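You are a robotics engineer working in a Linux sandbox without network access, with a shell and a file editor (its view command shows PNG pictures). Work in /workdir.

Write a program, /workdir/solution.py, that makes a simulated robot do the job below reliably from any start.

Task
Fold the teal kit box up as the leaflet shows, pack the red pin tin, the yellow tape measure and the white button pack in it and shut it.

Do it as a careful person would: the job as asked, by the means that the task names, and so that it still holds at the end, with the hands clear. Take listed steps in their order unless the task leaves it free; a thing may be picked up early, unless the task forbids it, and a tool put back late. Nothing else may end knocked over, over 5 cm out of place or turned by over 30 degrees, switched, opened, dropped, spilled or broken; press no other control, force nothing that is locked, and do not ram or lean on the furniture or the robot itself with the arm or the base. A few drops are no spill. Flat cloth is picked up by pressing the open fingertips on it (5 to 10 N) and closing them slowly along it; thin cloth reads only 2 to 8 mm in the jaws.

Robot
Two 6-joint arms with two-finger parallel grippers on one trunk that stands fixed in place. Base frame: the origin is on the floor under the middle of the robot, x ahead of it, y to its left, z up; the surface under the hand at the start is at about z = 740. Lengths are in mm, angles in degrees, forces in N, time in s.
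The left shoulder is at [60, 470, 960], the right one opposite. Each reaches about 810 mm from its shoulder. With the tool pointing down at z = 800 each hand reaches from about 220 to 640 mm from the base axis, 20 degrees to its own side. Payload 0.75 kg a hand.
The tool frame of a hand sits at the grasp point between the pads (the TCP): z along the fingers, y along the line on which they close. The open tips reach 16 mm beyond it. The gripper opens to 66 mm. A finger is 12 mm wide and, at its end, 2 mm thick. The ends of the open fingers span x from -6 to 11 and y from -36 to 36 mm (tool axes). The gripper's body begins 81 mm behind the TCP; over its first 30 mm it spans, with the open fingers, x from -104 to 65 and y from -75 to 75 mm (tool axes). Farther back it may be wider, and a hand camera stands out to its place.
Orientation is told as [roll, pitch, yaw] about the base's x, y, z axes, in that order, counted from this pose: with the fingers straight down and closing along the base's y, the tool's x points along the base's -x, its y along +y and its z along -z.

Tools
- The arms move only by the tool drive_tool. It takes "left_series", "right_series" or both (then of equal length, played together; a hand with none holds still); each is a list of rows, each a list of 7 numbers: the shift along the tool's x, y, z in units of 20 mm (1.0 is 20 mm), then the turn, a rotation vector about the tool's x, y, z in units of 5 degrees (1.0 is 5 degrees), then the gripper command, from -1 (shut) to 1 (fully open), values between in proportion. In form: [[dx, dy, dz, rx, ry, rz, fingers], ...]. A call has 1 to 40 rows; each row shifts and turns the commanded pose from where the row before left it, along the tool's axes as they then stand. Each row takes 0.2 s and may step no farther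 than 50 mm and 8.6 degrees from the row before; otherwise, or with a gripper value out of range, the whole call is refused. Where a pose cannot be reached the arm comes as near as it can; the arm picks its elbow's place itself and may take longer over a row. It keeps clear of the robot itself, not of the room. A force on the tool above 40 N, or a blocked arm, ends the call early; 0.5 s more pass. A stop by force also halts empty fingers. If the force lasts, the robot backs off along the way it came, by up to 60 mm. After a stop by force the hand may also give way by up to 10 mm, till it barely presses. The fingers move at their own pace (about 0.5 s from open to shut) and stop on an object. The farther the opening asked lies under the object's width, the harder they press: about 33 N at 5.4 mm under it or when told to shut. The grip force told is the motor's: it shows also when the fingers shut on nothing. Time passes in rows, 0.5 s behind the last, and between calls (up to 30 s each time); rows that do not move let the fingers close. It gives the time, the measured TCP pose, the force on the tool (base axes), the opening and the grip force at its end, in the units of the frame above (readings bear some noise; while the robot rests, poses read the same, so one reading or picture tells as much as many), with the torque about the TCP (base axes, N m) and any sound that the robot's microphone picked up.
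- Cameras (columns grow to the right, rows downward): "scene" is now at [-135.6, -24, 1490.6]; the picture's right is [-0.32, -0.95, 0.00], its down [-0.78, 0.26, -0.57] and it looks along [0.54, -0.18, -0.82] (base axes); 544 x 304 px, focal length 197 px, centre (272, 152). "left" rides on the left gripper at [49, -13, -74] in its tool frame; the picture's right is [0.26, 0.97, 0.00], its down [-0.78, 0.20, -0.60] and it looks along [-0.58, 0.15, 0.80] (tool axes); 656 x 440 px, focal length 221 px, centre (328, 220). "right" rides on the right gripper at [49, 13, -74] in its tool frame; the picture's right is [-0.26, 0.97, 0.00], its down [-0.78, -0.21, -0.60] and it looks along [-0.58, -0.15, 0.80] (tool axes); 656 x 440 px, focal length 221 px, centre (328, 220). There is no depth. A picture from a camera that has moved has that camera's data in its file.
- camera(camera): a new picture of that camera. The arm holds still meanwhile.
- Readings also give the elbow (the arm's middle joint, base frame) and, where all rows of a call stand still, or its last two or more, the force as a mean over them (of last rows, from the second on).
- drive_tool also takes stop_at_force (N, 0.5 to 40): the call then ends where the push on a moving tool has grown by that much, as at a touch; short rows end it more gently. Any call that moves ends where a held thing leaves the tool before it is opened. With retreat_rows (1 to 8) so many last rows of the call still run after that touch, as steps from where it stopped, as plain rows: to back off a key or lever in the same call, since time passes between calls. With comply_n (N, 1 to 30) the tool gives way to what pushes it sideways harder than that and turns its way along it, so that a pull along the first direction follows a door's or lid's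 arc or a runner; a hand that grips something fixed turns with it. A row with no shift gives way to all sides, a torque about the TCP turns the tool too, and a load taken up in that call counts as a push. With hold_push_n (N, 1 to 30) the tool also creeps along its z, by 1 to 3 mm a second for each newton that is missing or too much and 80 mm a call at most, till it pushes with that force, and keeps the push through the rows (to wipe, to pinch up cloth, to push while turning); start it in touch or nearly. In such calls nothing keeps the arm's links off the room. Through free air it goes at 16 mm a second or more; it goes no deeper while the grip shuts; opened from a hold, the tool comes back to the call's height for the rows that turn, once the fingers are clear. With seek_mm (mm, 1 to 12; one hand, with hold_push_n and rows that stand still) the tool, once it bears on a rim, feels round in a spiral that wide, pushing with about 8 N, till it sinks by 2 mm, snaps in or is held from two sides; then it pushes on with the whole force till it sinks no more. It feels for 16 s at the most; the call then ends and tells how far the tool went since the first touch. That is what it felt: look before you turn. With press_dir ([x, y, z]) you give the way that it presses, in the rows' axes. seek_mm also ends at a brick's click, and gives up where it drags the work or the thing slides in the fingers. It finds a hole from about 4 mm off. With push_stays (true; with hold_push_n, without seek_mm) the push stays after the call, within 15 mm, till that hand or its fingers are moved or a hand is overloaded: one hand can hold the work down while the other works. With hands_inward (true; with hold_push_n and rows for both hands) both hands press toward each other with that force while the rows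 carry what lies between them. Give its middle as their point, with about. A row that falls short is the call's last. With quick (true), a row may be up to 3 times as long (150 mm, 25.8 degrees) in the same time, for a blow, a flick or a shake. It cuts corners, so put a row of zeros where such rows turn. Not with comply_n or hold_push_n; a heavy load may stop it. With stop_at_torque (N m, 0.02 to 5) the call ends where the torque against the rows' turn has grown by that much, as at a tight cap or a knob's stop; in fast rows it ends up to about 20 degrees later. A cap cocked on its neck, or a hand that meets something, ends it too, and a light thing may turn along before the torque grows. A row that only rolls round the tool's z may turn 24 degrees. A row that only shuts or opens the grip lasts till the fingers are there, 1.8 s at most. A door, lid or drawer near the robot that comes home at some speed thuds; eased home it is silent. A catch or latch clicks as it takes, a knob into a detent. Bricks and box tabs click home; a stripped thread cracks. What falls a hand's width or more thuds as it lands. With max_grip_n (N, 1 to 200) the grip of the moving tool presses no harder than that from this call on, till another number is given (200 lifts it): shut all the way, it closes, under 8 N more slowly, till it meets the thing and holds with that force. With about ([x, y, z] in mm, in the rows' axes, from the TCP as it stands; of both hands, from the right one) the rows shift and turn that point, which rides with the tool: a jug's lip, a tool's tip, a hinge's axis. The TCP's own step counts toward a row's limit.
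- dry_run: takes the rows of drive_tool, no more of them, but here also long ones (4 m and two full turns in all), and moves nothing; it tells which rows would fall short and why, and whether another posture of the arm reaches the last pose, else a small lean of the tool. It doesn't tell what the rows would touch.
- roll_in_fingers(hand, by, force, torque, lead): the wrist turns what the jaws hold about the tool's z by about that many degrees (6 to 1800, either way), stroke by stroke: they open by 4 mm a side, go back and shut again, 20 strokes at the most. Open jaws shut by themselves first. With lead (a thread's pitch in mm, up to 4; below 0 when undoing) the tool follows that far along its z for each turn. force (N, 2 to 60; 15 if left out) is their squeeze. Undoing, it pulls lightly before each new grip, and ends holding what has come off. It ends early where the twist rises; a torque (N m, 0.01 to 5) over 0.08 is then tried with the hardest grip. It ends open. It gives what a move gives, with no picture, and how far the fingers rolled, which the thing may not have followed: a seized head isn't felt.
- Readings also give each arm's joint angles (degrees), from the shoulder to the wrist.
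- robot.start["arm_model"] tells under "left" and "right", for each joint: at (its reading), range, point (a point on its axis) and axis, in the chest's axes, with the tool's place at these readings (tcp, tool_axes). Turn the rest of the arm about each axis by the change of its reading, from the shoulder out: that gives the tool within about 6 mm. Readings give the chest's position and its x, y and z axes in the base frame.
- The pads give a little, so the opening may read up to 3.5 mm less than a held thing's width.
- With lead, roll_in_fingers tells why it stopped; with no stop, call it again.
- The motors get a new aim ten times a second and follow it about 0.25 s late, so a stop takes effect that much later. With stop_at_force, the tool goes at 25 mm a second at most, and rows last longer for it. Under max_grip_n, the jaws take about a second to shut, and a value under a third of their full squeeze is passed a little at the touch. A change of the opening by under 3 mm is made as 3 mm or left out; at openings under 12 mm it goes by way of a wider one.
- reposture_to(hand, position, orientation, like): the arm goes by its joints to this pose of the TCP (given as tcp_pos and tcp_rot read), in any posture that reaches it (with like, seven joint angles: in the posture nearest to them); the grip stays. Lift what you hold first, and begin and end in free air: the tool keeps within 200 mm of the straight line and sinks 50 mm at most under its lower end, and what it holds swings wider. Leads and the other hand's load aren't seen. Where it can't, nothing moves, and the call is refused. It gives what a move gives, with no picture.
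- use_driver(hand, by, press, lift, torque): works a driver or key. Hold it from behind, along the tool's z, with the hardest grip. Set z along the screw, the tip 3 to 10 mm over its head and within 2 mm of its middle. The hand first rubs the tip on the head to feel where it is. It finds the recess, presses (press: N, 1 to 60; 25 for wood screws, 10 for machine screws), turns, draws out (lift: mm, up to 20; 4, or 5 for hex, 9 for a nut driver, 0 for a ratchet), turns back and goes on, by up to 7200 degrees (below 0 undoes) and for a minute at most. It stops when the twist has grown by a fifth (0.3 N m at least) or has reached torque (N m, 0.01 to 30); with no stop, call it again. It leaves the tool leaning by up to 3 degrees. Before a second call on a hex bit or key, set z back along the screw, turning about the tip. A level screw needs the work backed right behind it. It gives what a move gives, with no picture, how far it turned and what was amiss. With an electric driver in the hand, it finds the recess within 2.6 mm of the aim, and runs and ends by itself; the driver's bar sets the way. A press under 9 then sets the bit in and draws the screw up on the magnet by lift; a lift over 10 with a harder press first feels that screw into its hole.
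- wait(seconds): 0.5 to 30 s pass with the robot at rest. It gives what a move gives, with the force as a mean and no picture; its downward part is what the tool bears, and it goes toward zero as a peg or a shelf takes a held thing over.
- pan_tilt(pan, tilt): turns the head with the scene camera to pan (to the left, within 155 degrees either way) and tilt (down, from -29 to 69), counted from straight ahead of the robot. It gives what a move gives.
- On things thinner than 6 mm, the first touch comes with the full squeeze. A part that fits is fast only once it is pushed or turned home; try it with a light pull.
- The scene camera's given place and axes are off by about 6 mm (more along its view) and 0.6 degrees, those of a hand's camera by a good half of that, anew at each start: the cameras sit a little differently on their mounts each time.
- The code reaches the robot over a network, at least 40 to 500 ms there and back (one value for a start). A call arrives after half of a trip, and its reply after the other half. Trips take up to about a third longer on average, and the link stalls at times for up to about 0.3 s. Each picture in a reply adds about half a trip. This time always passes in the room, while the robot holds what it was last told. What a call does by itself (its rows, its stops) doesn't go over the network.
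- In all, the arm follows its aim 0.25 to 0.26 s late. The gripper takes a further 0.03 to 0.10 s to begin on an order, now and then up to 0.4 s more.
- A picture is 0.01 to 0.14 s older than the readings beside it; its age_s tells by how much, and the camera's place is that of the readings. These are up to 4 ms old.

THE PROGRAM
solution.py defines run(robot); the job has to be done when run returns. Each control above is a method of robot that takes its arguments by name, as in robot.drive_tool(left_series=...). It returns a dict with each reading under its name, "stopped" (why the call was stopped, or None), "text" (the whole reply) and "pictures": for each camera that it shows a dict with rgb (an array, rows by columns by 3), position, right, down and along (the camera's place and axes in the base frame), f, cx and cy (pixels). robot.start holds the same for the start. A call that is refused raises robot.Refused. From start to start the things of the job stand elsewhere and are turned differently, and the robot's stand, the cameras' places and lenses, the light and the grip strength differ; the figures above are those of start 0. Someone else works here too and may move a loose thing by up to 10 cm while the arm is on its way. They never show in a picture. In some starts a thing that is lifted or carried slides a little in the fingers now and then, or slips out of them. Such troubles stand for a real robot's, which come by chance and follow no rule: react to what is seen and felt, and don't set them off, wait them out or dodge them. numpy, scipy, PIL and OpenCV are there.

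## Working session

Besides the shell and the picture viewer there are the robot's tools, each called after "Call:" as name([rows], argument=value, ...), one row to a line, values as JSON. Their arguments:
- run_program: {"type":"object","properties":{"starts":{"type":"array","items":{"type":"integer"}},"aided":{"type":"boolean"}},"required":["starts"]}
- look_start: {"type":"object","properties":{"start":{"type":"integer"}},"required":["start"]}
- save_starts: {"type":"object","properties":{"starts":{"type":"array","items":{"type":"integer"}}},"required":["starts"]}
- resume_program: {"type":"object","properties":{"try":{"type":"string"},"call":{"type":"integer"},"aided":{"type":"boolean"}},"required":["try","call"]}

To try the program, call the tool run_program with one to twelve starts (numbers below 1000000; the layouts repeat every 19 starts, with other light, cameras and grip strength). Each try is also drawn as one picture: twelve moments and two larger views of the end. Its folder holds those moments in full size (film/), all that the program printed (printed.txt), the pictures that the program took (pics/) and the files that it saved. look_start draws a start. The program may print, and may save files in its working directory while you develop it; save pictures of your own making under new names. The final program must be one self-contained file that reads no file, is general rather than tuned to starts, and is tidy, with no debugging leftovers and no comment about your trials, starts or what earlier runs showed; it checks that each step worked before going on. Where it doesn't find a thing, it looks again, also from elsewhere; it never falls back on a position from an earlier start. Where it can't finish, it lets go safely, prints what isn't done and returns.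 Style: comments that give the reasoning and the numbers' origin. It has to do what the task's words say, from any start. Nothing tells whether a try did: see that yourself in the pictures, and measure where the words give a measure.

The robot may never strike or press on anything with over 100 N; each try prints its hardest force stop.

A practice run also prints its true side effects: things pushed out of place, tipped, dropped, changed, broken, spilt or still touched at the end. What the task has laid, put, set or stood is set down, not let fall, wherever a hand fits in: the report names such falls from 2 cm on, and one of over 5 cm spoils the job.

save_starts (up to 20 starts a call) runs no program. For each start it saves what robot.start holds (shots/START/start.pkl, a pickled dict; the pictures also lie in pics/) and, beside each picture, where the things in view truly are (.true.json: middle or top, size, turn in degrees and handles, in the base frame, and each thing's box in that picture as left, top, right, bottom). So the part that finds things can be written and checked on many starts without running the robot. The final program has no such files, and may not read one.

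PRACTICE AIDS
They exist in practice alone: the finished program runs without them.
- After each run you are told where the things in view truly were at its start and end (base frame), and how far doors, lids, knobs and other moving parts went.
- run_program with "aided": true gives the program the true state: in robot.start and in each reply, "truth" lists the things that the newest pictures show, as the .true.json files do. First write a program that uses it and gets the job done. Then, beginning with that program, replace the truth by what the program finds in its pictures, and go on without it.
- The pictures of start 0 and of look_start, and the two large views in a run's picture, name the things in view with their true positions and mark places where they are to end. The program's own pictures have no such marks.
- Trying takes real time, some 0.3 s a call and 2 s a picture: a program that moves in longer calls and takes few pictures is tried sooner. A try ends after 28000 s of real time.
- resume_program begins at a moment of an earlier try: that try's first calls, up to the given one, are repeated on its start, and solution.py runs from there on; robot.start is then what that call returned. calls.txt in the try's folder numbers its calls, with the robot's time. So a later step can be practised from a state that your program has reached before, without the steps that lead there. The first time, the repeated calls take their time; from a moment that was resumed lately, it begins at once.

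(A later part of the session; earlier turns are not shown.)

```bash
cd /workdir/runs; for s in 107 97 111; do grep '^T\|!' 042_start$s/log.txt | cut -c3-120 | sed 's/tip_over_mid/t/; s/lean //'; done
```

```text
ATTEMPT far left 11 3
down -1.7 in -9.6 1.2 out 56.3 -0.7 box 0 flap 0.0 t -2.2 o 66.0 g 0.0 F 4 26
shut -2.0 in -9.9 1.5 out 51.0 -0.6 box 0 flap -0.0 t -2.1 o 60.9 g 6.7 F 5 16
-2.5 -1.7 in -10.0 1.5 out 50.9 -0.2 box 0 flap 0.4 t -2.1 o 60.9 g 9.5 F 6 16
-1.7 -1.3 in -10.1 1.4 out 50.7 -0.0 box -0 flap 0.7 t -2.1 o 60.8 g 9.2 F 7 16
-0.7 0.1 in -10.3 1.7 out 50.5 1.8 box -0 flap 2.5 t -1.9 o 60.8 g 9.2 F 5 18
0.5 1.0 in -10.3 1.7 out 50.4 2.8 box -0 flap 3.7 t -1.9 o 60.7 g 8.6 F 7 16
2 2.4 in -10.2 1.9 out 50.4 4.5 box -0 flap 5.5 t -1.8 o 60.6 g 11.1 F 7 16
4 4.1 in -10.4 1.8 out 49.9 6.0 box -0 flap 7.4 t -1.9 o 60.5 g 11.5 F 8 15
7 6.7 in -10.2 1.9 out 44.3 8.3 box -1 flap 0.0 t 6.9 o 54.9 g 0.1 F 6 17
ATTEMPT tuck left 18 3
down -2.8 in -10.5 2.2 out 47.5 -0.7 box 0 flap 0.0 t -2.1 o 58.1 g 0.0 F 1 29
shut -2.9 in -9.1 2.3 out 45.3 -0.5 box 2 flap 0.0 t -2.0 o 54.5 g 6.9 F 7 26
-2.5 -2.1 in -8.9 2.2 out 45.2 0.1 box 2 flap 1.0 t -2.1 o 54.1 g 13.5 F 7 26
-1.7 -1.2 in -8.7 2.3 out 45.4 1.2 box 2 flap 2.2 t -1.9 o 54.1 g 13.5 F 6 23
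-0.7 -0.6 in -8.7 2.2 out 45.3 1.6 box 2 flap 3.0 t -2.1 o 54.0 g 13.4 F 7 28
0.5 0.8 in -8.8 2.4 out 45.2 3.2 box 2 flap 4.7 t -1.9 o 54.0 g 13.2 F 6 26
2 2.4 in -8.8 2.2 out 45.0 4.4 box 2 flap 6.8 t -2.1 o 53.9 g 12.9 F 7 28
4 4.6 in -8.8 2.4 out 44.7 6.7 box 2 flap 9.6 t -2.0 o 53.7 g 12.7 F 6 26
7 7.3 in -8.7 2.4 out 44.4 9.1 box 2 flap 12.9 t -2.0 o 53.5 g 12.1 F 7 25
10 10.4 in -8.7 2.5 out 43.7 12.1 box 2 flap 16.6 t -1.7 o 53.2 g 11.0 F 7 25
14 14.3 in -8.5 2.5 out 42.7 15.6 box 2 flap 21.5 t -1.8 o 52.8 g 10.2 F 7 23
19 19.1 in -8.4 2.9 out 35.9 18.3 box 2 flap 4.8 t 13.9 o 46.9 g 0.0 F 4 19
ATTEMPT far wing left 25 3
down -3.1 in -9.9 1.7 out 47.3 -1.4 box 0 flap 0.1 t -2.9 o 57.2 g 0.1 F -4 24
shut -2.8 in -8.7 1.7 out 40.9 -0.8 box 1 flap 0.1 t -2.3 o 49.7 g 0.0 F 6 17
-2.5 -2.5 in -8.7 1.7 out 40.6 -0.5 box 1 flap 0.5 t -2.3 o 49.3 g 5.9 F 8 16
-1.7 -1.8 in -9.0 2.0 out 40.3 0.5 box 1 flap 1.4 t -2.0 o 49.3 g 6.3 F 8 16
-0.7 -0.8 in -9.0 2.0 out 40.3 1.3 box 1 flap 2.6 t -1.9 o 49.3 g 6.2 F 9 15
0.5 0.5 in -9.0 1.9 out 40.2 2.3 box 1 flap 4.0 t -1.9 o 49.2 g 6.1 F 7 15
2 1.7 in -9.1 2.1 out 40.1 3.5 box 1 flap 5.5 t -1.7 o 49.2 g 6.3 F 7 16
4 3.7 in -9.0 2.0 out 40.0 5.2 box 1 flap 7.9 t -1.6 o 49.1 g 5.6 F 8 15
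7 6.8 in -9.3 2.0 out 39.2 7.8 box 2 flap 11.2 t -1.0 o 48.9 g 5.5 F 7 16
10 9.3 in -9.4 2.2 out 38.7 10.1 box 2 flap 13.9 t -0.5 o 48.8 g 5.0 F 8 14
14 13.2 in -9.4 2.5 out 34.9 12.9 box 2 flap 0.1 t 11.4 o 45.5 g 0.0 F 5 14
ATTEMPT far left 14 3
down -1.6 in -9.3 1.3 out 56.7 -0.5 box 0 flap 0.0 t -2.0 o 66.0 g 0.1 F 3 22
shut -2.1 in -10.1 1.6 out 50.1 -0.6 box -2 flap -0.0 t -2.0 o 60.2 g 4.1 F 9 16
-2.5 -1.7 in -10.2 1.6 out 49.8 -0.2 box -2 flap 0.5 t -2.1 o 60.0 g 12.2 F 7 16
-1.7 -1.4 in -10.2 1.6 out 49.7 0.1 box -2 flap 0.9 t -2.1 o 60.0 g 11.9 F 6 17
-0.7 0.1 in -10.4 1.9 out 49.5 2.0 box -2 flap 2.6 t -1.8 o 59.9 g 11.5 F 6 16
0.5 1.2 in -10.4 1.9 out 49.4 3.2 box -2 flap 3.9 t -1.8 o 59.8 g 11.8 F 8 17
2 2.4 in -10.4 1.7 out 49.3 4.2 box -2 flap 5.4 t -2.1 o 59.8 g 11.2 F 8 18
4 4.1 in -10.9 1.8 out 48.6 6.0 box -2 flap 7.4 t -2.0 o 59.7 g 11.6 F 7 16
7 6.7 in -11.2 1.9 out 47.9 8.9 box -2 flap 10.6 t -1.9 o 59.5 g 10.4 F 7 16
10 9.2 in -11.1 2.3 out 42.0 10.9 box -4 flap 0.0 t 9.5 o 53.8 g 0.0 F 7 16
ATTEMPT tuck left 18 3
down -2.6 in -10.3 1.5 out 47.2 -1.1 box 0 flap 0.1 t -2.6 o 57.5 g 0.1 F -2 31
shut -2.7 in -10.0 2.0 out 43.7 -0.6 box 1 flap 0.0 t -2.0 o 53.7 g 7.9 F 2 20
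-2.5 -2.2 in -7.9 1.8 out 43.4 -0.2 box 1 flap 0.8 t -2.2 o 51.3 g 9.6 F 4 20
-1.7 -1.3 in -7.9 1.9 out 43.4 0.7 box 1 flap 1.9 t -2.2 o 51.3 g 9.8 F 6 20
-0.7 -0.3 in -8.1 2.0 out 43.2 1.8 box 1 flap 3.2 t -2.0 o 51.3 g 9.9 F 6 21
0.5 0.9 in -8.1 2.1 out 43.2 2.9 box 1 flap 4.7 t -2.0 o 51.3 g 9.2 F 5 15
2 2.3 in -8.1 2.2 out 43.1 4.2 box 1 flap 6.4 t -1.9 o 51.3 g 9.1 F 6 21
4 4.6 in -8.4 2.1 out 42.8 6.2 box 1 flap 9.1 t -1.9 o 51.3 g 8.5 F 7 27
7 6.9 in -8.2 2.1 out 42.4 8.3 box 1 flap 11.9 t -1.8 o 51.0 g 8.0 F 8 25
10 10.2 in -8.2 2.5 out 41.7 11.5 box 1 flap 15.7 t -1.4 o 50.7 g 7.9 F 8 25
14 13.7 in -8.5 2.5 out 37.4 13.7 box 1 flap 0.9 t 11.7 o 47.3 g 0.0 F 6 24
ATTEMPT far wing left 11 3
down -3.0 in -12.5 1.2 out 45.9 -1.9 box 0 flap 0.1 t -3.4 o 58.5 g 0.0 F -8 25
shut -3.1 in -11.3 1.4 out 41.7 -1.5 box 1 flap 0.0 t -3.0 o 53.0 g 9.1 F 9 14
-2.5 -2.5 in -11.3 1.3 out 41.6 -1.0 box 1 flap 0.8 t -3.0 o 53.0 g 9.4 F 7 15
-1.7 -1.8 in -11.3 1.3 out 41.7 -0.3 box 1 flap 1.7 t -3.0 o 53.0 g 10.2 F 11 15
-0.7 -0.7 in -11.6 1.3 out 41.4 0.6 box 1 flap 3.1 t -3.0 o 53.0 g 9.3 F 12 15
0.5 0.4 in -11.8 1.4 out 41.2 1.7 box 1 flap 4.6 t -3.0 o 53.0 g 9.7 F 11 15
2 1.7 in -11.8 1.5 out 41.2 3.0 box 1 flap 6.2 t -2.8 o 53.0 g 8.9 F 11 14
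4 3.8 in -12.3 1.6 out 40.2 5.0 box 1 flap 8.8 t -2.5 o 52.7 g 8.1 F 11 14
7 6.5 in -13.0 1.9 out 39.4 7.8 box 1 flap 12.3 t -2.0 o 52.7 g 8.8 F 11 14
10 9.5 in -12.9 2.0 out 38.8 10.6 box 1 flap 16.0 t -1.6 o 52.4 g 9.5 F 9 16
14 13.5 in -13.0 2.0 out 37.6 14.2 box 1 flap 20.6 t -0.9 o 52.0 g 9.7 F 10 14
19 18.0 in -12.5 2.1 out 30.2 16.0 box 1 flap 4.7 t 12.1 o 44.9 g 0.1 F 5 16
ATTEMPT near wing left 14 3
down -2.8 in -10.3 3.1 out 46.0 0.3 box 0 flap 0.1 t -1.2 o 56.4 g 0.1 F -3 34
shut -2.7 in -8.2 3.1 out 45.1 0.6 box 2 flap 0.1 t -0.9 o 53.4 g 9.6 F 9 27
-2.5 -2.1 in -8.3 3.1 out 45.0 1.1 box 2 flap 0.8 t -0.9 o 53.4 g 13.3 F 10 27
-1.7 -1.1 in -8.2 2.9 out 45.2 1.9 box 2 flap 2.1 t -1.1 o 53.4 g 12.9 F 10 29
-0.7 -0.3 in -8.3 3.0 out 45.1 2.7 box 2 flap 3.1 t -1.1 o 53.4 g 12.3 F 9 32
0.5 1.1 in -8.5 3.0 out 44.9 4.0 box 2 flap 4.8 t -1.1 o 53.4 g 12.4 F 12 30
2 2.3 in -8.3 2.9 out 45.1 5.1 box 2 flap 6.4 t -1.2 o 53.4 g 12.7 F 11 30
4 4.2 in -8.3 3.1 out 44.6 7.0 box 2 flap 8.7 t -0.9 o 53.0 g 11.9 F 10 28
7 7.6 in -8.4 3.0 out 43.8 10.0 box 2 flap 12.9 t -1.0 o 52.7 g 12.8 F 10 27
10 10.4 in -8.5 2.9 out 43.3 12.4 box 2 flap 16.0 t -0.9 o 52.7 g 12.5 F 9 27
14 14.0 in -8.1 2.9 out 37.7 14.4 box 2 flap 3.7 t 10.6 o 47.3 g 0.1 F 8 23
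ATTEMPT tuck left 25 3
down -2.6 in -10.2 1.9 out 47.5 -0.8 box 0 flap 1.0 t -3.1 o 57.8 g 0.1 F -2 30
shut -2.7 in -9.3 2.0 out 44.0 -0.6 box 1 flap 1.0 t -2.8 o 53.4 g 5.4 F 3 18
-2.5 -2.2 in -7.6 2.2 out 43.7 0.3 box 1 flap 1.9 t -2.6 o 51.3 g 9.1 F 5 16
-1.7 -1.4 in -7.6 2.3 out 43.7 1.1 box 1 flap 2.9 t -2.5 o 51.3 g 9.5 F 4 16
-0.7 -0.4 in -7.6 1.9 out 43.7 1.6 box 1 flap 4.0 t -2.9 o 51.3 g 9.3 F 5 21
0.5 0.7 in -7.6 2.0 out 43.7 2.6 box 1 flap 5.3 t -2.8 o 51.3 g 8.7 F 5 25
2 2.0 in -7.4 2.2 out 43.6 4.0 box 1 flap 6.9 t -2.6 o 51.0 g 8.7 F 7 25
4 4.1 in -7.7 2.2 out 43.2 5.8 box 1 flap 9.4 t -2.5 o 51.0 g 8.1 F 6 25
7 6.8 in -7.5 2.3 out 42.8 8.3 box 1 flap 12.6 t -2.4 o 50.7 g 8.0 F 6 23
10 9.7 in -8.0 2.3 out 42.0 10.8 box 1 flap 16.0 t -2.3 o 50.7 g 7.0 F 7 22
14 13.7 in -7.9 2.5 out 40.9 14.4 box 1 flap 20.8 t -2.0 o 50.3 g 5.4 F 8 23
19 18.3 in -7.9 2.5 out 39.5 18.2 box 1 flap 25.9 t -1.8 o 50.0 g 5.3 F 8 23
25 24.2 in -8.0 2.9 out 36.7 23.0 box 1 flap 33.0 t -1.4 o 49.0 g 10.3 F 9 26
32 31.3 in -7.9 3.3 out 33.0 28.2 box 1 flap 41.0 t -0.8 o 47.9 g 6.8 F 9 24
40 39.4 in -5.2 3.2 out 29.4 31.6 box 1 flap 48.0 t -0.9 o 44.9 g 4.1 F 10 24
ATTEMPT tuck left 14 3
down -3.0 in -9.6 4.0 out 47.2 1.1 box 0 flap 0.0 t -0.4 o 56.9 g 0.1 F -4 27
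shut -2.9 in -6.0 3.8 out 46.8 1.1 box 2 flap 0.1 t -0.4 o 52.9 g 2.5 F 7 28
-2.5 -2.6 in -4.8 3.7 out 46.0 1.4 box 3 flap 0.5 t -0.4 o 50.8 g 8.5 F 5 28
-1.7 -1.5 in -4.7 3.8 out 46.0 2.5 box 3 flap 1.7 t -0.3 o 50.8 g 8.1 F 6 32
-0.7 -1.0 in -4.8 3.8 out 46.0 2.9 box 3 flap 2.4 t -0.3 o 50.8 g 8.4 F 8 30
0.5 0.4 in -4.9 3.9 out 45.9 4.2 box 3 flap 3.9 t -0.2 o 50.8 g 8.1 F 8 26
2 1.7 in -4.7 3.8 out 46.0 5.3 box 3 flap 5.6 t -0.4 o 50.8 g 8.1 F 7 30
4 3.9 in -4.7 3.9 out 46.0 7.3 box 3 flap 8.2 t -0.3 o 50.8 g 7.3 F 8 29
7 6.7 in -5.1 3.9 out 44.9 9.7 box 2 flap 11.5 t -0.4 o 50.4 g 6.9 F 8 28
10 9.8 in -5.3 4.1 out 44.0 12.6 box 2 flap 15.2 t -0.2 o 50.0 g 6.3 F 9 28
14 13.5 in -6.0 4.1 out 42.7 15.7 box 2 flap 19.5 t 0.0 o 50.0 g 5.2 F 9 26
19 18.2 in -6.4 4.4 out 40.8 20.0 box 1 flap 25.3 t -0.1 o 49.7 g 4.0 F 8 26
25 24.1 in -6.8 4.5 out 37.9 24.5 box 1 flap 32.2 t 0.1 o 49.0 g 2.4 F 8 25
32 30.9 in -6.8 4.9 out 34.3 29.5 box 1 flap 40.2 t 0.3 o 47.9 g 5.9 F 8 24
 ! 51 ['stopped in row 2 (left hand): the held thing left the tool; the commanded pose is now the measured one']
40 39.3 in -7.0 5.2 out 25.6 31.8 box -9 flap 19.9 t 16.9 o 42.1 g 0.0 F 2 23
ATTEMPT near wing left 25 3
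down -3.1 in -9.8 4.0 out 47.3 0.9 box 0 flap 0.1 t -0.7 o 57.2 g 0.0 F 1 39
shut -4.0 in -15.3 6.9 out 35.4 3.4 box 1 flap 0.0 t 1.9 o 50.8 g 0.2 F 5 0
-2.5 -2.7 in -11.1 6.7 out 36.4 4.4 box 2 flap 0.0 t 3.0 o 47.5 g 0.1 F 4 2
-1.7 -2.5 in -14.1 8.2 out 33.3 6.1 box 2 flap 0.0 t 4.6 o 47.5 g 0.0 F 4 2
-0.7 -1.8 in -14.5 8.3 out 33.0 6.7 box 2 flap 0.0 t 5.3 o 47.5 g 0.1 F 5 4
0.5 -0.5 in -14.6 8.6 out 32.9 8.2 box 2 flap 0.0 t 6.8 o 47.5 g 0.0 F 4 3
2 0.7 in -14.9 9.1 out 32.5 9.7 box 2 flap 0.0 t 8.3 o 47.5 g 0.1 F 4 2
4 3.1 in -16.2 9.1 out 31.2 11.7 box 2 flap 0.0 t 10.2 o 47.5 g 0.1 F 4 2
```

```bash
cd /workdir/dev; ls; wc -l src/*.py *.py; cat src/f_stroke.py
```

```text
a_core.py
all.sh
b_vision.py
ba.py
build.sh
c_motion.py
cal.py
devtools.py
e1.py
env.py
fing.py
hinges.py
kin.py
lg
lib0.py
lib1.py
mont.py
off.py
old
r.py
rect.py
rob0.py
spy.py
src
st.py
stiff.py
stub.py
test1.py
trk.py
trk2.py
trueposes.npy
truth.py
util.py
variant.py
x33.py
x34.py
   241 src/a_core.py
   277 src/b_vision.py
   215 src/c_motion.py
   186 src/d_room.py
   166 src/e_place.py
   196 src/f_stroke.py
   223 src/g_tray.py
   144 src/h_lid.py
    68 src/i_pack.py
    56 src/j_job.py
   220 a_core.py
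   277 b_vision.py
    70 ba.py
   186 c_motion.py
    26 cal.py
    52 devtools.py
    31 e1.py
    13 env.py
    45 fing.py
    22 hinges.py
    41 kin.py
    17 lib0.py
    23 lib1.py
    20 mont.py
     5 off.py
    29 r.py
    17 rect.py
    46 rob0.py
    78 spy.py
    24 st.py
    27 stiff.py
    53 stub.py
    11 test1.py
    13 trk.py
     9 trk2.py
    38 truth.py
    15 util.py
     1 variant.py
    58 x33.py
    81 x34.py
  3320 total


# ---------------------------------------------------------------------------------------------
# Folding a flap with one hand. One fingertip pins the card just inside the crease, the other takes
# the flap's edge, and the hand leans over about the first; so the blank is not pushed about.
# ---------------------------------------------------------------------------------------------
# A crease that was bent to an angle springs back to SET_SHARE of what lay beyond SET_FROM degrees.
SET_SHARE, SET_FROM = 0.6, 14.0
# A crease's spring (N mm for each degree and each mm of its length).
CREASE_STIFFNESS = 0.047
# At a greater lean the rail of the fingers would come down on the card.
MOST_LEAN = 50.0
# Under this angle a flap's rim sticks to the finger that presses on it (friction 0.7); above, it slides.
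STICKING = 33.0
# For each flap: where along its crease it may be taken, the heading of a hand that closes across it, and its span.
GRIPS = {'far': ((0, 55, -55), -90, 51), 'near': ((0, 55, -55), -90, 51), 'top': ((0, 15, -15), 0, 55),
         'far wing': ((-205, -240), -90, 43), 'near wing': ((205, 240), -90, 43), 'tuck': ((0, 40, -40), 0, 44)}


def set_after(bend):
    return SET_SHARE * (bend - SET_FROM)


def crease_moment(name, now, bend):
    """What it takes (N mm) to bend a crease that rests at one angle to another."""
    panel = PANELS[name]
    return CREASE_STIFFNESS * np.ptp(panel.outline @ panel.axis[:2]) * max(bend - max(now, set_after(bend)), 0)


def slope(box, name):
    """The angle at which a flap stands; the top and the inner wall are folded as one flap."""
    return box[name] + box['inner'] * (name == 'top')


class Stroke:
    """One stroke on a flap, at a place along its crease."""

    def __init__(self, box, name, along):
        panel, (_, heading, self.span) = PANELS[name], GRIPS[name]
        self.name, self.set = name, max(slope(box, name), 0.0)
        self.outward, self.axis = box.R @ panel.outward, box.R @ panel.axis
        self.crease = box.at(*(panel.crease + along * panel.axis)[:2], CARD)
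        self.upright = aim(box['yaw'] + heading, 90)
        if self.set < STICKING:
            # The open jaws have to span the inner tip's inset and the flap, with some mm to spare.
            self.inset = min(11, 64 - self.span)
            self.opening = self.inset + self.span
        else:
            # The outer tip has to come down beyond the flap's edge, which is less sure when it is raised.
            beyond = self.span * cos(self.set) + 4 + 4 * sin(self.set)
            self.inset = min(FULL_OPENING - beyond, 42)
            self.opening = min(self.inset + beyond + 1, FULL_OPENING)
        self.lean = np.interp(self.inset, [26, 42], [MOST_LEAN, 42])
        self.hover = self.pose(-3, self.opening, 0).but(opening=FULL_OPENING).free(80)

    def pose(self, lean, opening, press, bend=0.0, drag=0.0):
        """The inner tip presses on the card, and drags it away from the flap with so many N."""
        turn = rot(self.axis, lean)
        half = turn @ self.outward * opening / 2
        # As the flap leans over, the outer tip's push passes ever nearer to the inner tip.
        moment = crease_moment(self.name, self.set, bend) * np.clip(1 + self.inset * cos(bend) / 40, 0, 1)
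        return Pose(self.crease - self.inset * self.outward + half, turn @ self.upright, opening,
                    -press * Z - drag * self.outward, np.cross(half, press * Z) + self.axis * moment)

    def scraping(self, gap, press, drag=0.0):
        """Only the outer tip is down; it presses on the table so many mm from the flap's rim."""
        turn, push = rot(self.axis, -9), -press * Z - drag * self.outward
        half = turn @ self.outward * self.opening / 2
        return Pose(self.crease + (self.span + gap) * self.outward - CARD * Z - half, turn @ self.upright, self.opening,
                    push, np.cross(half, push))

    def opening_for(self, lean, bend):
        """The opening at which the outer finger holds the flap at an angle, by its face or else by its tip."""
        crease = vec(self.inset * cos(lean) - CARD / 2 * sin(lean), -self.inset * sin(lean) - CARD / 2 * cos(lean))
        along = vec(cos(bend - lean), sin(bend - lean))
        root = crease + CARD / 2 * vec(along[1], -along[0])
        edge = root + self.span * along
        tip = root + along * min(self.span, -root[1] / max(along[1], 0.01))
        return max(edge[0] - 0.1 * edge[1], tip[0])

    def holding(self, lean, bend, press, drag=0.0, under=0.0):
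        """The jaws hold the flap at an angle, and are asked for so many mm less than that takes."""
        opening = self.opening_for(lean, bend)
        return self.pose(lean, opening, press, bend, drag).but(opening=opening - under)

    def carried(self, lean):
        """The flap's angle at a lean, while its edge sticks to the finger where it was caught."""
        sine = (self.span * sin(self.set) + self.inset * sin(lean)) / self.span
        return max(self.set, lean + min(np.degrees(np.arcsin(min(sine, 1))), 60))


def strokes_on(name):
    """The step of folding a flap: the strokes that it takes from here on, at any place along the crease."""
    def step(box):
        points = raised(box, [part for part, panel in PANELS.items() if name in (part, panel.parent)])
        for hand in HANDS if name in ('far', 'near', 'top') else ('left',):
            for along in GRIPS[name][0]:
                now, last = Stroke(box, name, along), Stroke(box.but({name: max(box[name], 70)}), name, along)
                poses = [now.hover, now.scraping(5, 4) if now.set < STICKING else now.pose(0, now.opening, 20),
                         now.holding(now.lean, now.carried(now.lean), 16)]
                yield Way((hand, along), {hand: poses + [last.holding(last.lean, 140, 14)] * (name != 'top')},
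                          clearance(poses, points))
    return step


class Folder(Placer):
    def catch_rim(self, hand, stroke):
        """Brings the outer finger against the rim of a flat flap, and the inner tip down on the card. Gives the lean."""
        body, arm, out = self.body, self.arms[hand], stroke.outward
        body.fly(hand, stroke.scraping(5, 0).free(10 + stroke.span * sin(stroke.set)), within=2)
        body.move(hand, stroke.scraping(5, 0), stroke.scraping(5, 4), stroke.scraping(-3, 4, 3), step=3)
        # The loose blank slides along, so once the tip has gone far enough the rim is where the tip is.
        for gap in (-6, -9, -12, None):
            tip = arm.pose.finger(out)
            pushed = stroke.span - (tip - stroke.crease) @ out
            if pushed > 1.5 or gap is None:
                break
            body.move(hand, stroke.scraping(gap, 4, 3))
        stroke.crease = stroke.crease - pushed * out + Z * np.clip(tip[2] - TABLE, -3, 3)
        # The outer tip has to be just off the table, or it would take the load that the inner one needs for its
        # friction; yet it may be no higher than half the card. That is less than a degree, so it is felt for.
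        lean = -3.8
        for _ in range(6):
            body.move(hand, stroke.pose(lean, stroke.opening, 20, drag=VARIANT['drag']), step=5)
            height = arm.pose.finger(out)[2] - tip[2]
            log('    feel', round(lean, 1), round(height, 2), round(pushed, 1), round((arm.pose.finger(out) - tip) @ out, 1))
            if 0.2 < height < 1.3:
                break
            lean += np.clip(0.7 - height, -1.5, 1.0)
        return lean

    def lean_over(self, hand, stroke, lean):
        """The jaws squeeze the rim so hard that friction lifts it as the hand leans. Tells whether it came along."""
        path = [stroke.holding(lean, stroke.set, 20, VARIANT['drag'], VARIANT['under'])] * 4
        path += [stroke.holding(a, stroke.carried(a), 20 - a / 10, VARIANT['drag'] * (1 - a / 70), VARIANT['under'] + 1 + stroke.set / 10)
                 for a in np.linspace(lean + 2, stroke.lean, 10)]
        self.body.play({hand: path[:4]}, max_grip_n=VARIANT['G'])
        self.body.play({hand: path[4:]}, max_grip_n=VARIANT['G'])
        return self.body.reply[hand + '_gripper_force'] > 3

    def lift(self, name, hand, along):
        """Raises a flap from the table in two leans; the second catches its rim higher up on the finger."""
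        body, stroke = self.body, Stroke(self.box, name, along)
        lean, crease = self.catch_rim(hand, stroke), stroke.crease
        for again in (True, False):
            held, reached = self.lean_over(hand, stroke, lean), stroke.carried(stroke.lean)
            wide = [stroke.holding(a, stroke.carried(a), 14).but(opening=FULL_OPENING) for a in (stroke.lean - 6, 25, 2)]
            body.move(hand, *wide, step=20)
            if held:
                stroke.set, lean = max(stroke.set, set_after(reached)), 0
            if not held or not again or stroke.set > STICKING + 5:
                break
        body.move(hand, wide[-1].free(), wide[-1].free(8), step=8)
        body.fly(hand, stroke.hover)
        moved_by = crease - Stroke(self.box, name, along).crease
        self.box = self.box.but({name: stroke.set}).placed(self.box.placing + moved_by * [1, 1, 0])
        self.observe(hand)

    def stroke(self, name, hand, along, bend, squeeze, press):
        """Takes a flap that stands steeply enough to slide on the finger, and bends it far over."""
        body, stroke = self.body, Stroke(self.box, name, along)
        lean, reached, start = stroke.lean, stroke.carried(stroke.lean), stroke.pose(-2, stroke.opening, 0)
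        body.fly(hand, start.free(stroke.span * sin(stroke.set) + 12), within=1.5)
        body.fly(hand, start.free(10), step=10, within=2.5)
        body.move(hand, start, stroke.pose(0, stroke.opening, 16), step=4)
        path = [stroke.holding(a, stroke.carried(a), 16 - a / 25) for a in np.linspace(0, lean, 11)]
        body.move(hand, *path, step=16, max_grip_n=18)
        folding = [stroke.holding(lean, a, np.interp(a, [125, 160], [14, press])) for a in np.arange(bend, min(reached, bend - 1), -6)[::-1]]
        body.play({hand: body.path(hand, folding, 10) + folding[-1:] * 3}, max_grip_n=squeeze)
        wide = np.minimum(stroke.opening_for(lean, reached) + vec(0, 6, 14), FULL_OPENING)
        body.move(hand, stroke.pose(lean, wide[0], 5), stroke.pose(lean - 22, wide[1], 6), stroke.pose(lean - 32, wide[2], 0),
                  stroke.pose(8, stroke.opening, 0).free(8), step=12)
        body.fly(hand, stroke.hover)
        self.box = self.box.but({name: max(stroke.set, min(set_after(bend), 85))})
        self.observe(hand)

    def lift_flap(self, name, later):
        for _ in range(8):
            if slope(self.box, name) >= STICKING:
                return
            self.lift(name, *self.get_ready(strokes_on(name), later))
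        if slope(self.box, name) < STICKING:
            raise Failed(f'the {name} flap does not come off the table')

    def fold(self, name, wanted, enough, bend, squeeze, press, later):
        """Strokes a flap till it rests at the wanted angle; a lesser one is enough once it gains no more."""
        gain = np.inf
        for _ in range(5):
            self.lift_flap(name, later)
            before = self.box[name]
            if before >= wanted or before >= enough and gain < 2.5:
                return
            self.stroke(name, *self.get_ready(strokes_on(name), later), bend, squeeze, press)
            gain = self.box[name] - before
        if self.box[name] < enough:
            raise Failed(f'the {name} flap does not stay folded')
```

```bash
cd /workdir/dev; cat r.py; cat variant.py; cat truth.py; cat spy.py
```

```text
def tips(job, hand, st, name, note):
    a = job.arms[hand].pose; r = job.body.robot
    o, i = [vec((a.finger(s * st.outward) - st.crease) @ st.outward, a.finger(s * st.outward)[2] - TABLE) for s in (1, -1)]
    p, _ = to_seen(job, (r.known['x'], r.known['y']), 0); moved_by = (p - job.box.placing[:2]) @ st.outward[:2]
    ang = r.known[name]; lean = angle_of(o[1] - i[1], o[0] - i[0])
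    rel = o - vec(moved_by, CARD / 2); up = rel @ vec(-sin(ang), cos(ang))
    log(f'T {note} lean {lean:.1f} in {i[0]:.1f} {i[1]:.1f} out {o[0]:.1f} {o[1]:.1f} box {moved_by:.0f} flap {ang} tip_over_mid {up:.1f} o {a.opening:.1f} g {job.body.reply[hand + "_gripper_force"]:.1f} F {job.arms[hand].force @ st.outward:.0f} {job.arms[hand].force[2]:.0f}')
def attempt(job, name, G, drag, leans, pics=False):
    hand, along = job.get_ready(strokes_on(name), []); body, st = job.body, Stroke(job.box, name, along); log('T ATTEMPT', name, hand, G, drag)
    wide = st.opening + 3.5
    body.fly(hand, st.pose(-3.3, wide, 0).free(10 + st.span * sin(st.set)), within=1.5)
    body.move(hand, st.pose(-3.3, wide, 0), st.pose(-3.3, wide, 22), step=4); tips(job, hand, st, name, 'down')
    body.play({hand: [st.holding(-3.3, st.set, 22, drag, 3.5)] * 4}, max_grip_n=G); tips(job, hand, st, name, 'shut')
    if pics: body.look(hand)
    for a in leans:
        body.play({hand: [st.holding(a, st.carried(a), 22 - a / 10, drag, 7)] * 2}, max_grip_n=G); tips(job, hand, st, name, a)
        if pics and a in (2, 10): body.look(hand)
        if a > 3 and body.reply[hand + '_gripper_force'] < 2: break
    wide = [st.holding(b, st.carried(b), 14).but(opening=FULL_OPENING) for b in (a - 3, 2)]
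    body.move(hand, *wide, wide[-1].free(), wide[-1].free(8), step=16); body.fly(hand, st.hover); job.observe(hand); print(name, G, job.box[name])
def run(robot):
    n = layout_of(robot)
    VARIANT.update(limit=200)
    job = begin(robot); save(job, 'survey'); Gs = {12: [11, 18, 25, 14], 2: [18, 11, 14, 25], 16: [14, 25, 18, 11]}[n]
    try:
        for name in ('far', 'tuck', 'far wing', 'near wing', 'near', 'far', 'tuck', 'far wing'):
            if Gs and job.choose(strokes_on(name))[0] > -3 and slope(job.box, name) < 3:
                attempt(job, name, Gs.pop(0), 3, (-2.5, -1.7, -0.7, 0.5, 2, 4, 7, 10, 14, 19, 25, 32, 40), len(Gs) == 3)
    except Exception as e: log(traceback.format_exc()); print(repr(e))
VARIANT = dict(side=(170, 200, 24), lead=3, pinch=((3, 14), (10, 22), (18, 30)), tries=1, tuck=(88, 84, 165), limit=1250, G=11, drag=5, under=4)
def true_observe(self, *hands):
    r = self.body.robot
    for h in hands: self.body.look(h)
    if len(hands) != 1: self.body.look('scene')
    st = r.state(); p, yaw = to_seen(self, (st['x'], st['y']), st['yaw'])
    self.box = self.box.but(st).placed((*p, yaw)); log('   ->', r.n, r.brief(True))
    if 'box leaflet' in r.things:
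        t = r.things['box leaflet']; p, yaw = to_seen(self, vec(*t['centre']) - rot(Z, t['yaw'] + 90) @ X * 96, t['yaw'] + 90); self.leaflet = Leaflet(p, yaw)
    elif self.leaflet is None: self.leaflet = Leaflet((max(self.box['x'] + 151, 474), 140), 0)
    if 'notions board' not in r.things and self.board is None: self.board = Board((450, -240), 0)
    if 'notions board' in r.things:
        t = r.things['notions board']; self.board = Board(*to_seen(self, t['centre'], t['yaw']))
Room.observe = true_observe
def true_things(self):
    self.body.look('right'); self.things = {}
    for name in SIZES:
        if name not in self.body.robot.things: self.body.look('scene')
        t = self.body.robot.things[name]; p, yaw = to_seen(self, t['centre'], t['yaw']); self.things[name] = Thing(name, (*p, t['foot_top_z'][0]), yaw)
        log('   thing', name, t['centre'], t['yaw'], t['tilt'])
Room.find_things = true_things
def begin(robot):
    global JOB
    JOB = job = Job(Body(Spy(robot))); misses = job.survey(); st = job.body.robot.state()
    job.frame = (vec(st['x'], st['y'], st['yaw']), job.box.placing)
    log('SURVEY', *job.frame, [(len(r), np.median(abs(r)).round(2).item()) for r in misses]); [log(a.cal.values) for a in job.arms.values()]
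    job.observe(); return job
def layout_of(robot):
    t = next(t for t in robot.start['truth'] if t['name'] == 'teal kit box')
    return int(np.argmin(length(np.load('/workdir/dev/trueposes.npy')[:, :3] - [*t['centre'][:2], t['yaw']])))
def stages(job, first='fold_sides', last=None):
    names = ['fold_sides', 'fold_ears', 'lock_front', 'fold_flaps', 'stand_back', 'pack_all', 'shut']
    try:
        for name in names[names.index(first):names.index(last) + 1 if last else None]:
            getattr(job, name)(); save(job, name)
        print('done')
    except Exception as e:
        log(traceback.format_exc()); print('failed in', name, repr(e))
    print(job.body.robot.brief(True))


# ------------------------------- development only -------------------------------
import pickle, glob, time, sys, types, traceback
np.set_printoptions(suppress=True, precision=1, linewidth=200)
LOG = open('log.txt', 'w')
def log(*a): print(*a, file=LOG, flush=True)
SHORT = {'left side': 'near', 'right side': 'far', 'left front ear': 'near front ear', 'right front ear': 'far front ear', 'left back ear': 'near back ear',
         'right back ear': 'far back ear', 'front wall': 'front', 'wall top': 'top', 'inner wall': 'inner', 'back wall': 'back', 'lid': 'lid', 'left lid wing': 'near wing', 'right lid wing': 'far wing'}
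ABBR = {'far': 'F', 'near': 'N', 'front': 'fr', 'top': 'to', 'inner': 'in', 'back': 'ba', 'lid': 'li', 'tuck': 'tu', 'far wing': 'Fw', 'near wing': 'Nw', 'far front ear': 'Ff', 'near front ear': 'Nf', 'far back ear': 'Fb', 'near back ear': 'Nb'}
class Spy:
    def __init__(s, robot, n=0):
        s.robot = robot; s.start = robot.start; s.Refused = robot.Refused; s.n = n; s.truth = robot.start.get('truth'); s.last = robot.start; s.bad = 0; s.known = {}; s.things = {}; s.shown = {}; s.note()
    def __getattr__(s, name):
        def call(**kw):
            r = getattr(s.robot, name)(**kw); s.n += 1; s.truth = r.get('truth', s.truth); s.note()
            if 'left_tcp_pos' in r: s.last = r
            if r.get('t', 0) > VARIANT.get('limit', 1e9): raise RuntimeError('time cap')
            extra = [l for l in r['text'].split('\n') if not l.startswith(('t:', 'left_', 'right_', 'chest', 'left joints', 'right joints', 'head', 'taken', 'stops so far'))]
            if extra: log('   !', s.n, str(extra)[:220])
            return r
        return call
    def note(s):
        for t in s.truth or []:
            s.things[t['name']] = t
            if t['name'] == 'teal kit box': s.known.update(x=t['centre'][0], y=t['centre'][1], yaw=t['yaw'], z=t['centre'][2], tilt=t['tilt'])
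            elif 'now' in t and t['name'].startswith('teal'): s.known[SHORT.get(t['name'][13:], 'tuck')] = t['now']
    def state(s): return {k: v for k, v in s.known.items() if k not in ('z', 'tilt')}
    def brief(s, full=False):
        out = [f'{ABBR.get(k, k)}={v:g}' for k, v in s.known.items() if (abs(v) > .5 and (k != 'z' or v > 742) if full else abs(v - s.shown.get(k, 0)) >= 1)]
        s.shown.update({k: v for k, v in s.known.items() if full or abs(v - s.shown.get(k, 0)) >= 1}); return ' '.join(out)
JOB = None
def who():
    skip = ('play', 'spy_play', 'move', 'fly', 'follow', 'who', '<listcomp>', '<dictcomp>', 'spy_look', 'look')
    return next(f'{f.name}' for f in traceback.extract_stack()[::-1] if f.name not in skip)
_play = Body.play
def spy_play(self, paths, free=False, **options):
    done = _play(self, paths, free, **options); box = JOB.box if JOB else None; parts = []
    for h in paths:
        a = self.arms[h]; R = box.R if box else np.eye(3)
        parts.append(f"{h[0]} {np.round(box.local(a.pose.p) if box else a.pose.p).astype(int)} e{(a.pose.p - a.goal.p + a.ahead) @ R} F{np.round(a.force @ R).astype(int)} o{a.opening:.0f} g{self.reply[h + '_gripper_force']:.0f}")
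    log(' ', self.robot.n, who(), *parts, '|', self.robot.brief()); return done
Body.play = spy_play
PICS = []
_look = Body.look
def spy_look(self, name):
    view = _look(self, name)
    PICS.append(dict(n=self.robot.n, name=name, q=view.q, opening=view.opening, truth=dict(self.robot.known), things=dict(self.robot.things), who=[f.name for f in traceback.extract_stack()[-5:-1]], prior=JOB.box.state if JOB and JOB.box else None,
                     cal={h: a.cal.values for h, a in self.arms.items()}, arms={h: (a.q, a.opening) for h, a in self.arms.items()}, scene_error=self.scene_error, frame=getattr(JOB, 'frame', None)))
    pickle.dump(PICS, open('pics.pkl', 'wb')); return view
Body.look = spy_look
def timed(cls, name, show=lambda *a: ''):
    f = getattr(cls, name)
    def g(self, *a, **k):
        t = time.process_time(); log(f'>{name}', *[x for x in a if isinstance(x, (str, int, float, np.ndarray))]); r = f(self, *a, **k)
        if show(r) != '': log(f'<{name}', show(r), f'cpu {time.process_time() - t:.1f}')
        return r
    setattr(cls, name, g)
timed(Placer, 'best_placing', lambda r: str(r)); timed(Folder, 'stroke'); timed(Folder, 'lift'); timed(Tray, 'push_ear'); timed(Tray, 'roll_front'); timed(Tray, 'raise_front'); timed(Lid, 'raise_back'); timed(Lid, 'push_shut'); timed(Packer, 'pack')
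_choose = Placer.choose
def spy_choose(self, step):
    r = _choose(self, step); log('  margin', step.__qualname__.split('.')[0], round(r[0], 1)); return r
Placer.choose = spy_choose
def _mod():
    m = types.ModuleType('solmod'); sys.modules['solmod'] = m
    for k, v in list(globals().items()):
        if isinstance(v, type) and v.__module__ in (__name__, 'solmod', 'builtins') and k[0].isupper(): v.__module__ = 'solmod'; setattr(m, k, v)
def save(job, name):
    _mod(); body = job.body; r, rep = body.robot, body.reply; body.robot = None; body.reply = {k: v for k, v in rep.items() if k != 'pictures'}
    pickle.dump((r.n, r.known, r.things, job), open(f'ck_{name}.pkl', 'wb')); body.robot = r; body.reply = rep; log('CHECKPOINT', name, 'call', r.n, 't', rep['t'], r.brief(True))
def job_from(robot, run, name):
    global JOB
    _mod(); n, known, things, JOB = pickle.load(open(glob.glob(f'/workdir/runs/{run}*/ck_{name}.pkl')[0], 'rb'))
    JOB.body.robot = Spy(robot, n); JOB.body.robot.known = {**known, **JOB.body.robot.known}; JOB.body.robot.things = {**things, **JOB.body.robot.things}; return JOB
def to_seen(job, p, yaw):
    """true frame -> the frame of the calibration"""
    true, seen = job.frame; d = seen[2] - true[2]
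    return (rot(Z, d) @ (vec(p[0], p[1], 0) - true * [1, 1, 0]) + seen * [1, 1, 0])[:2], yaw + d
```

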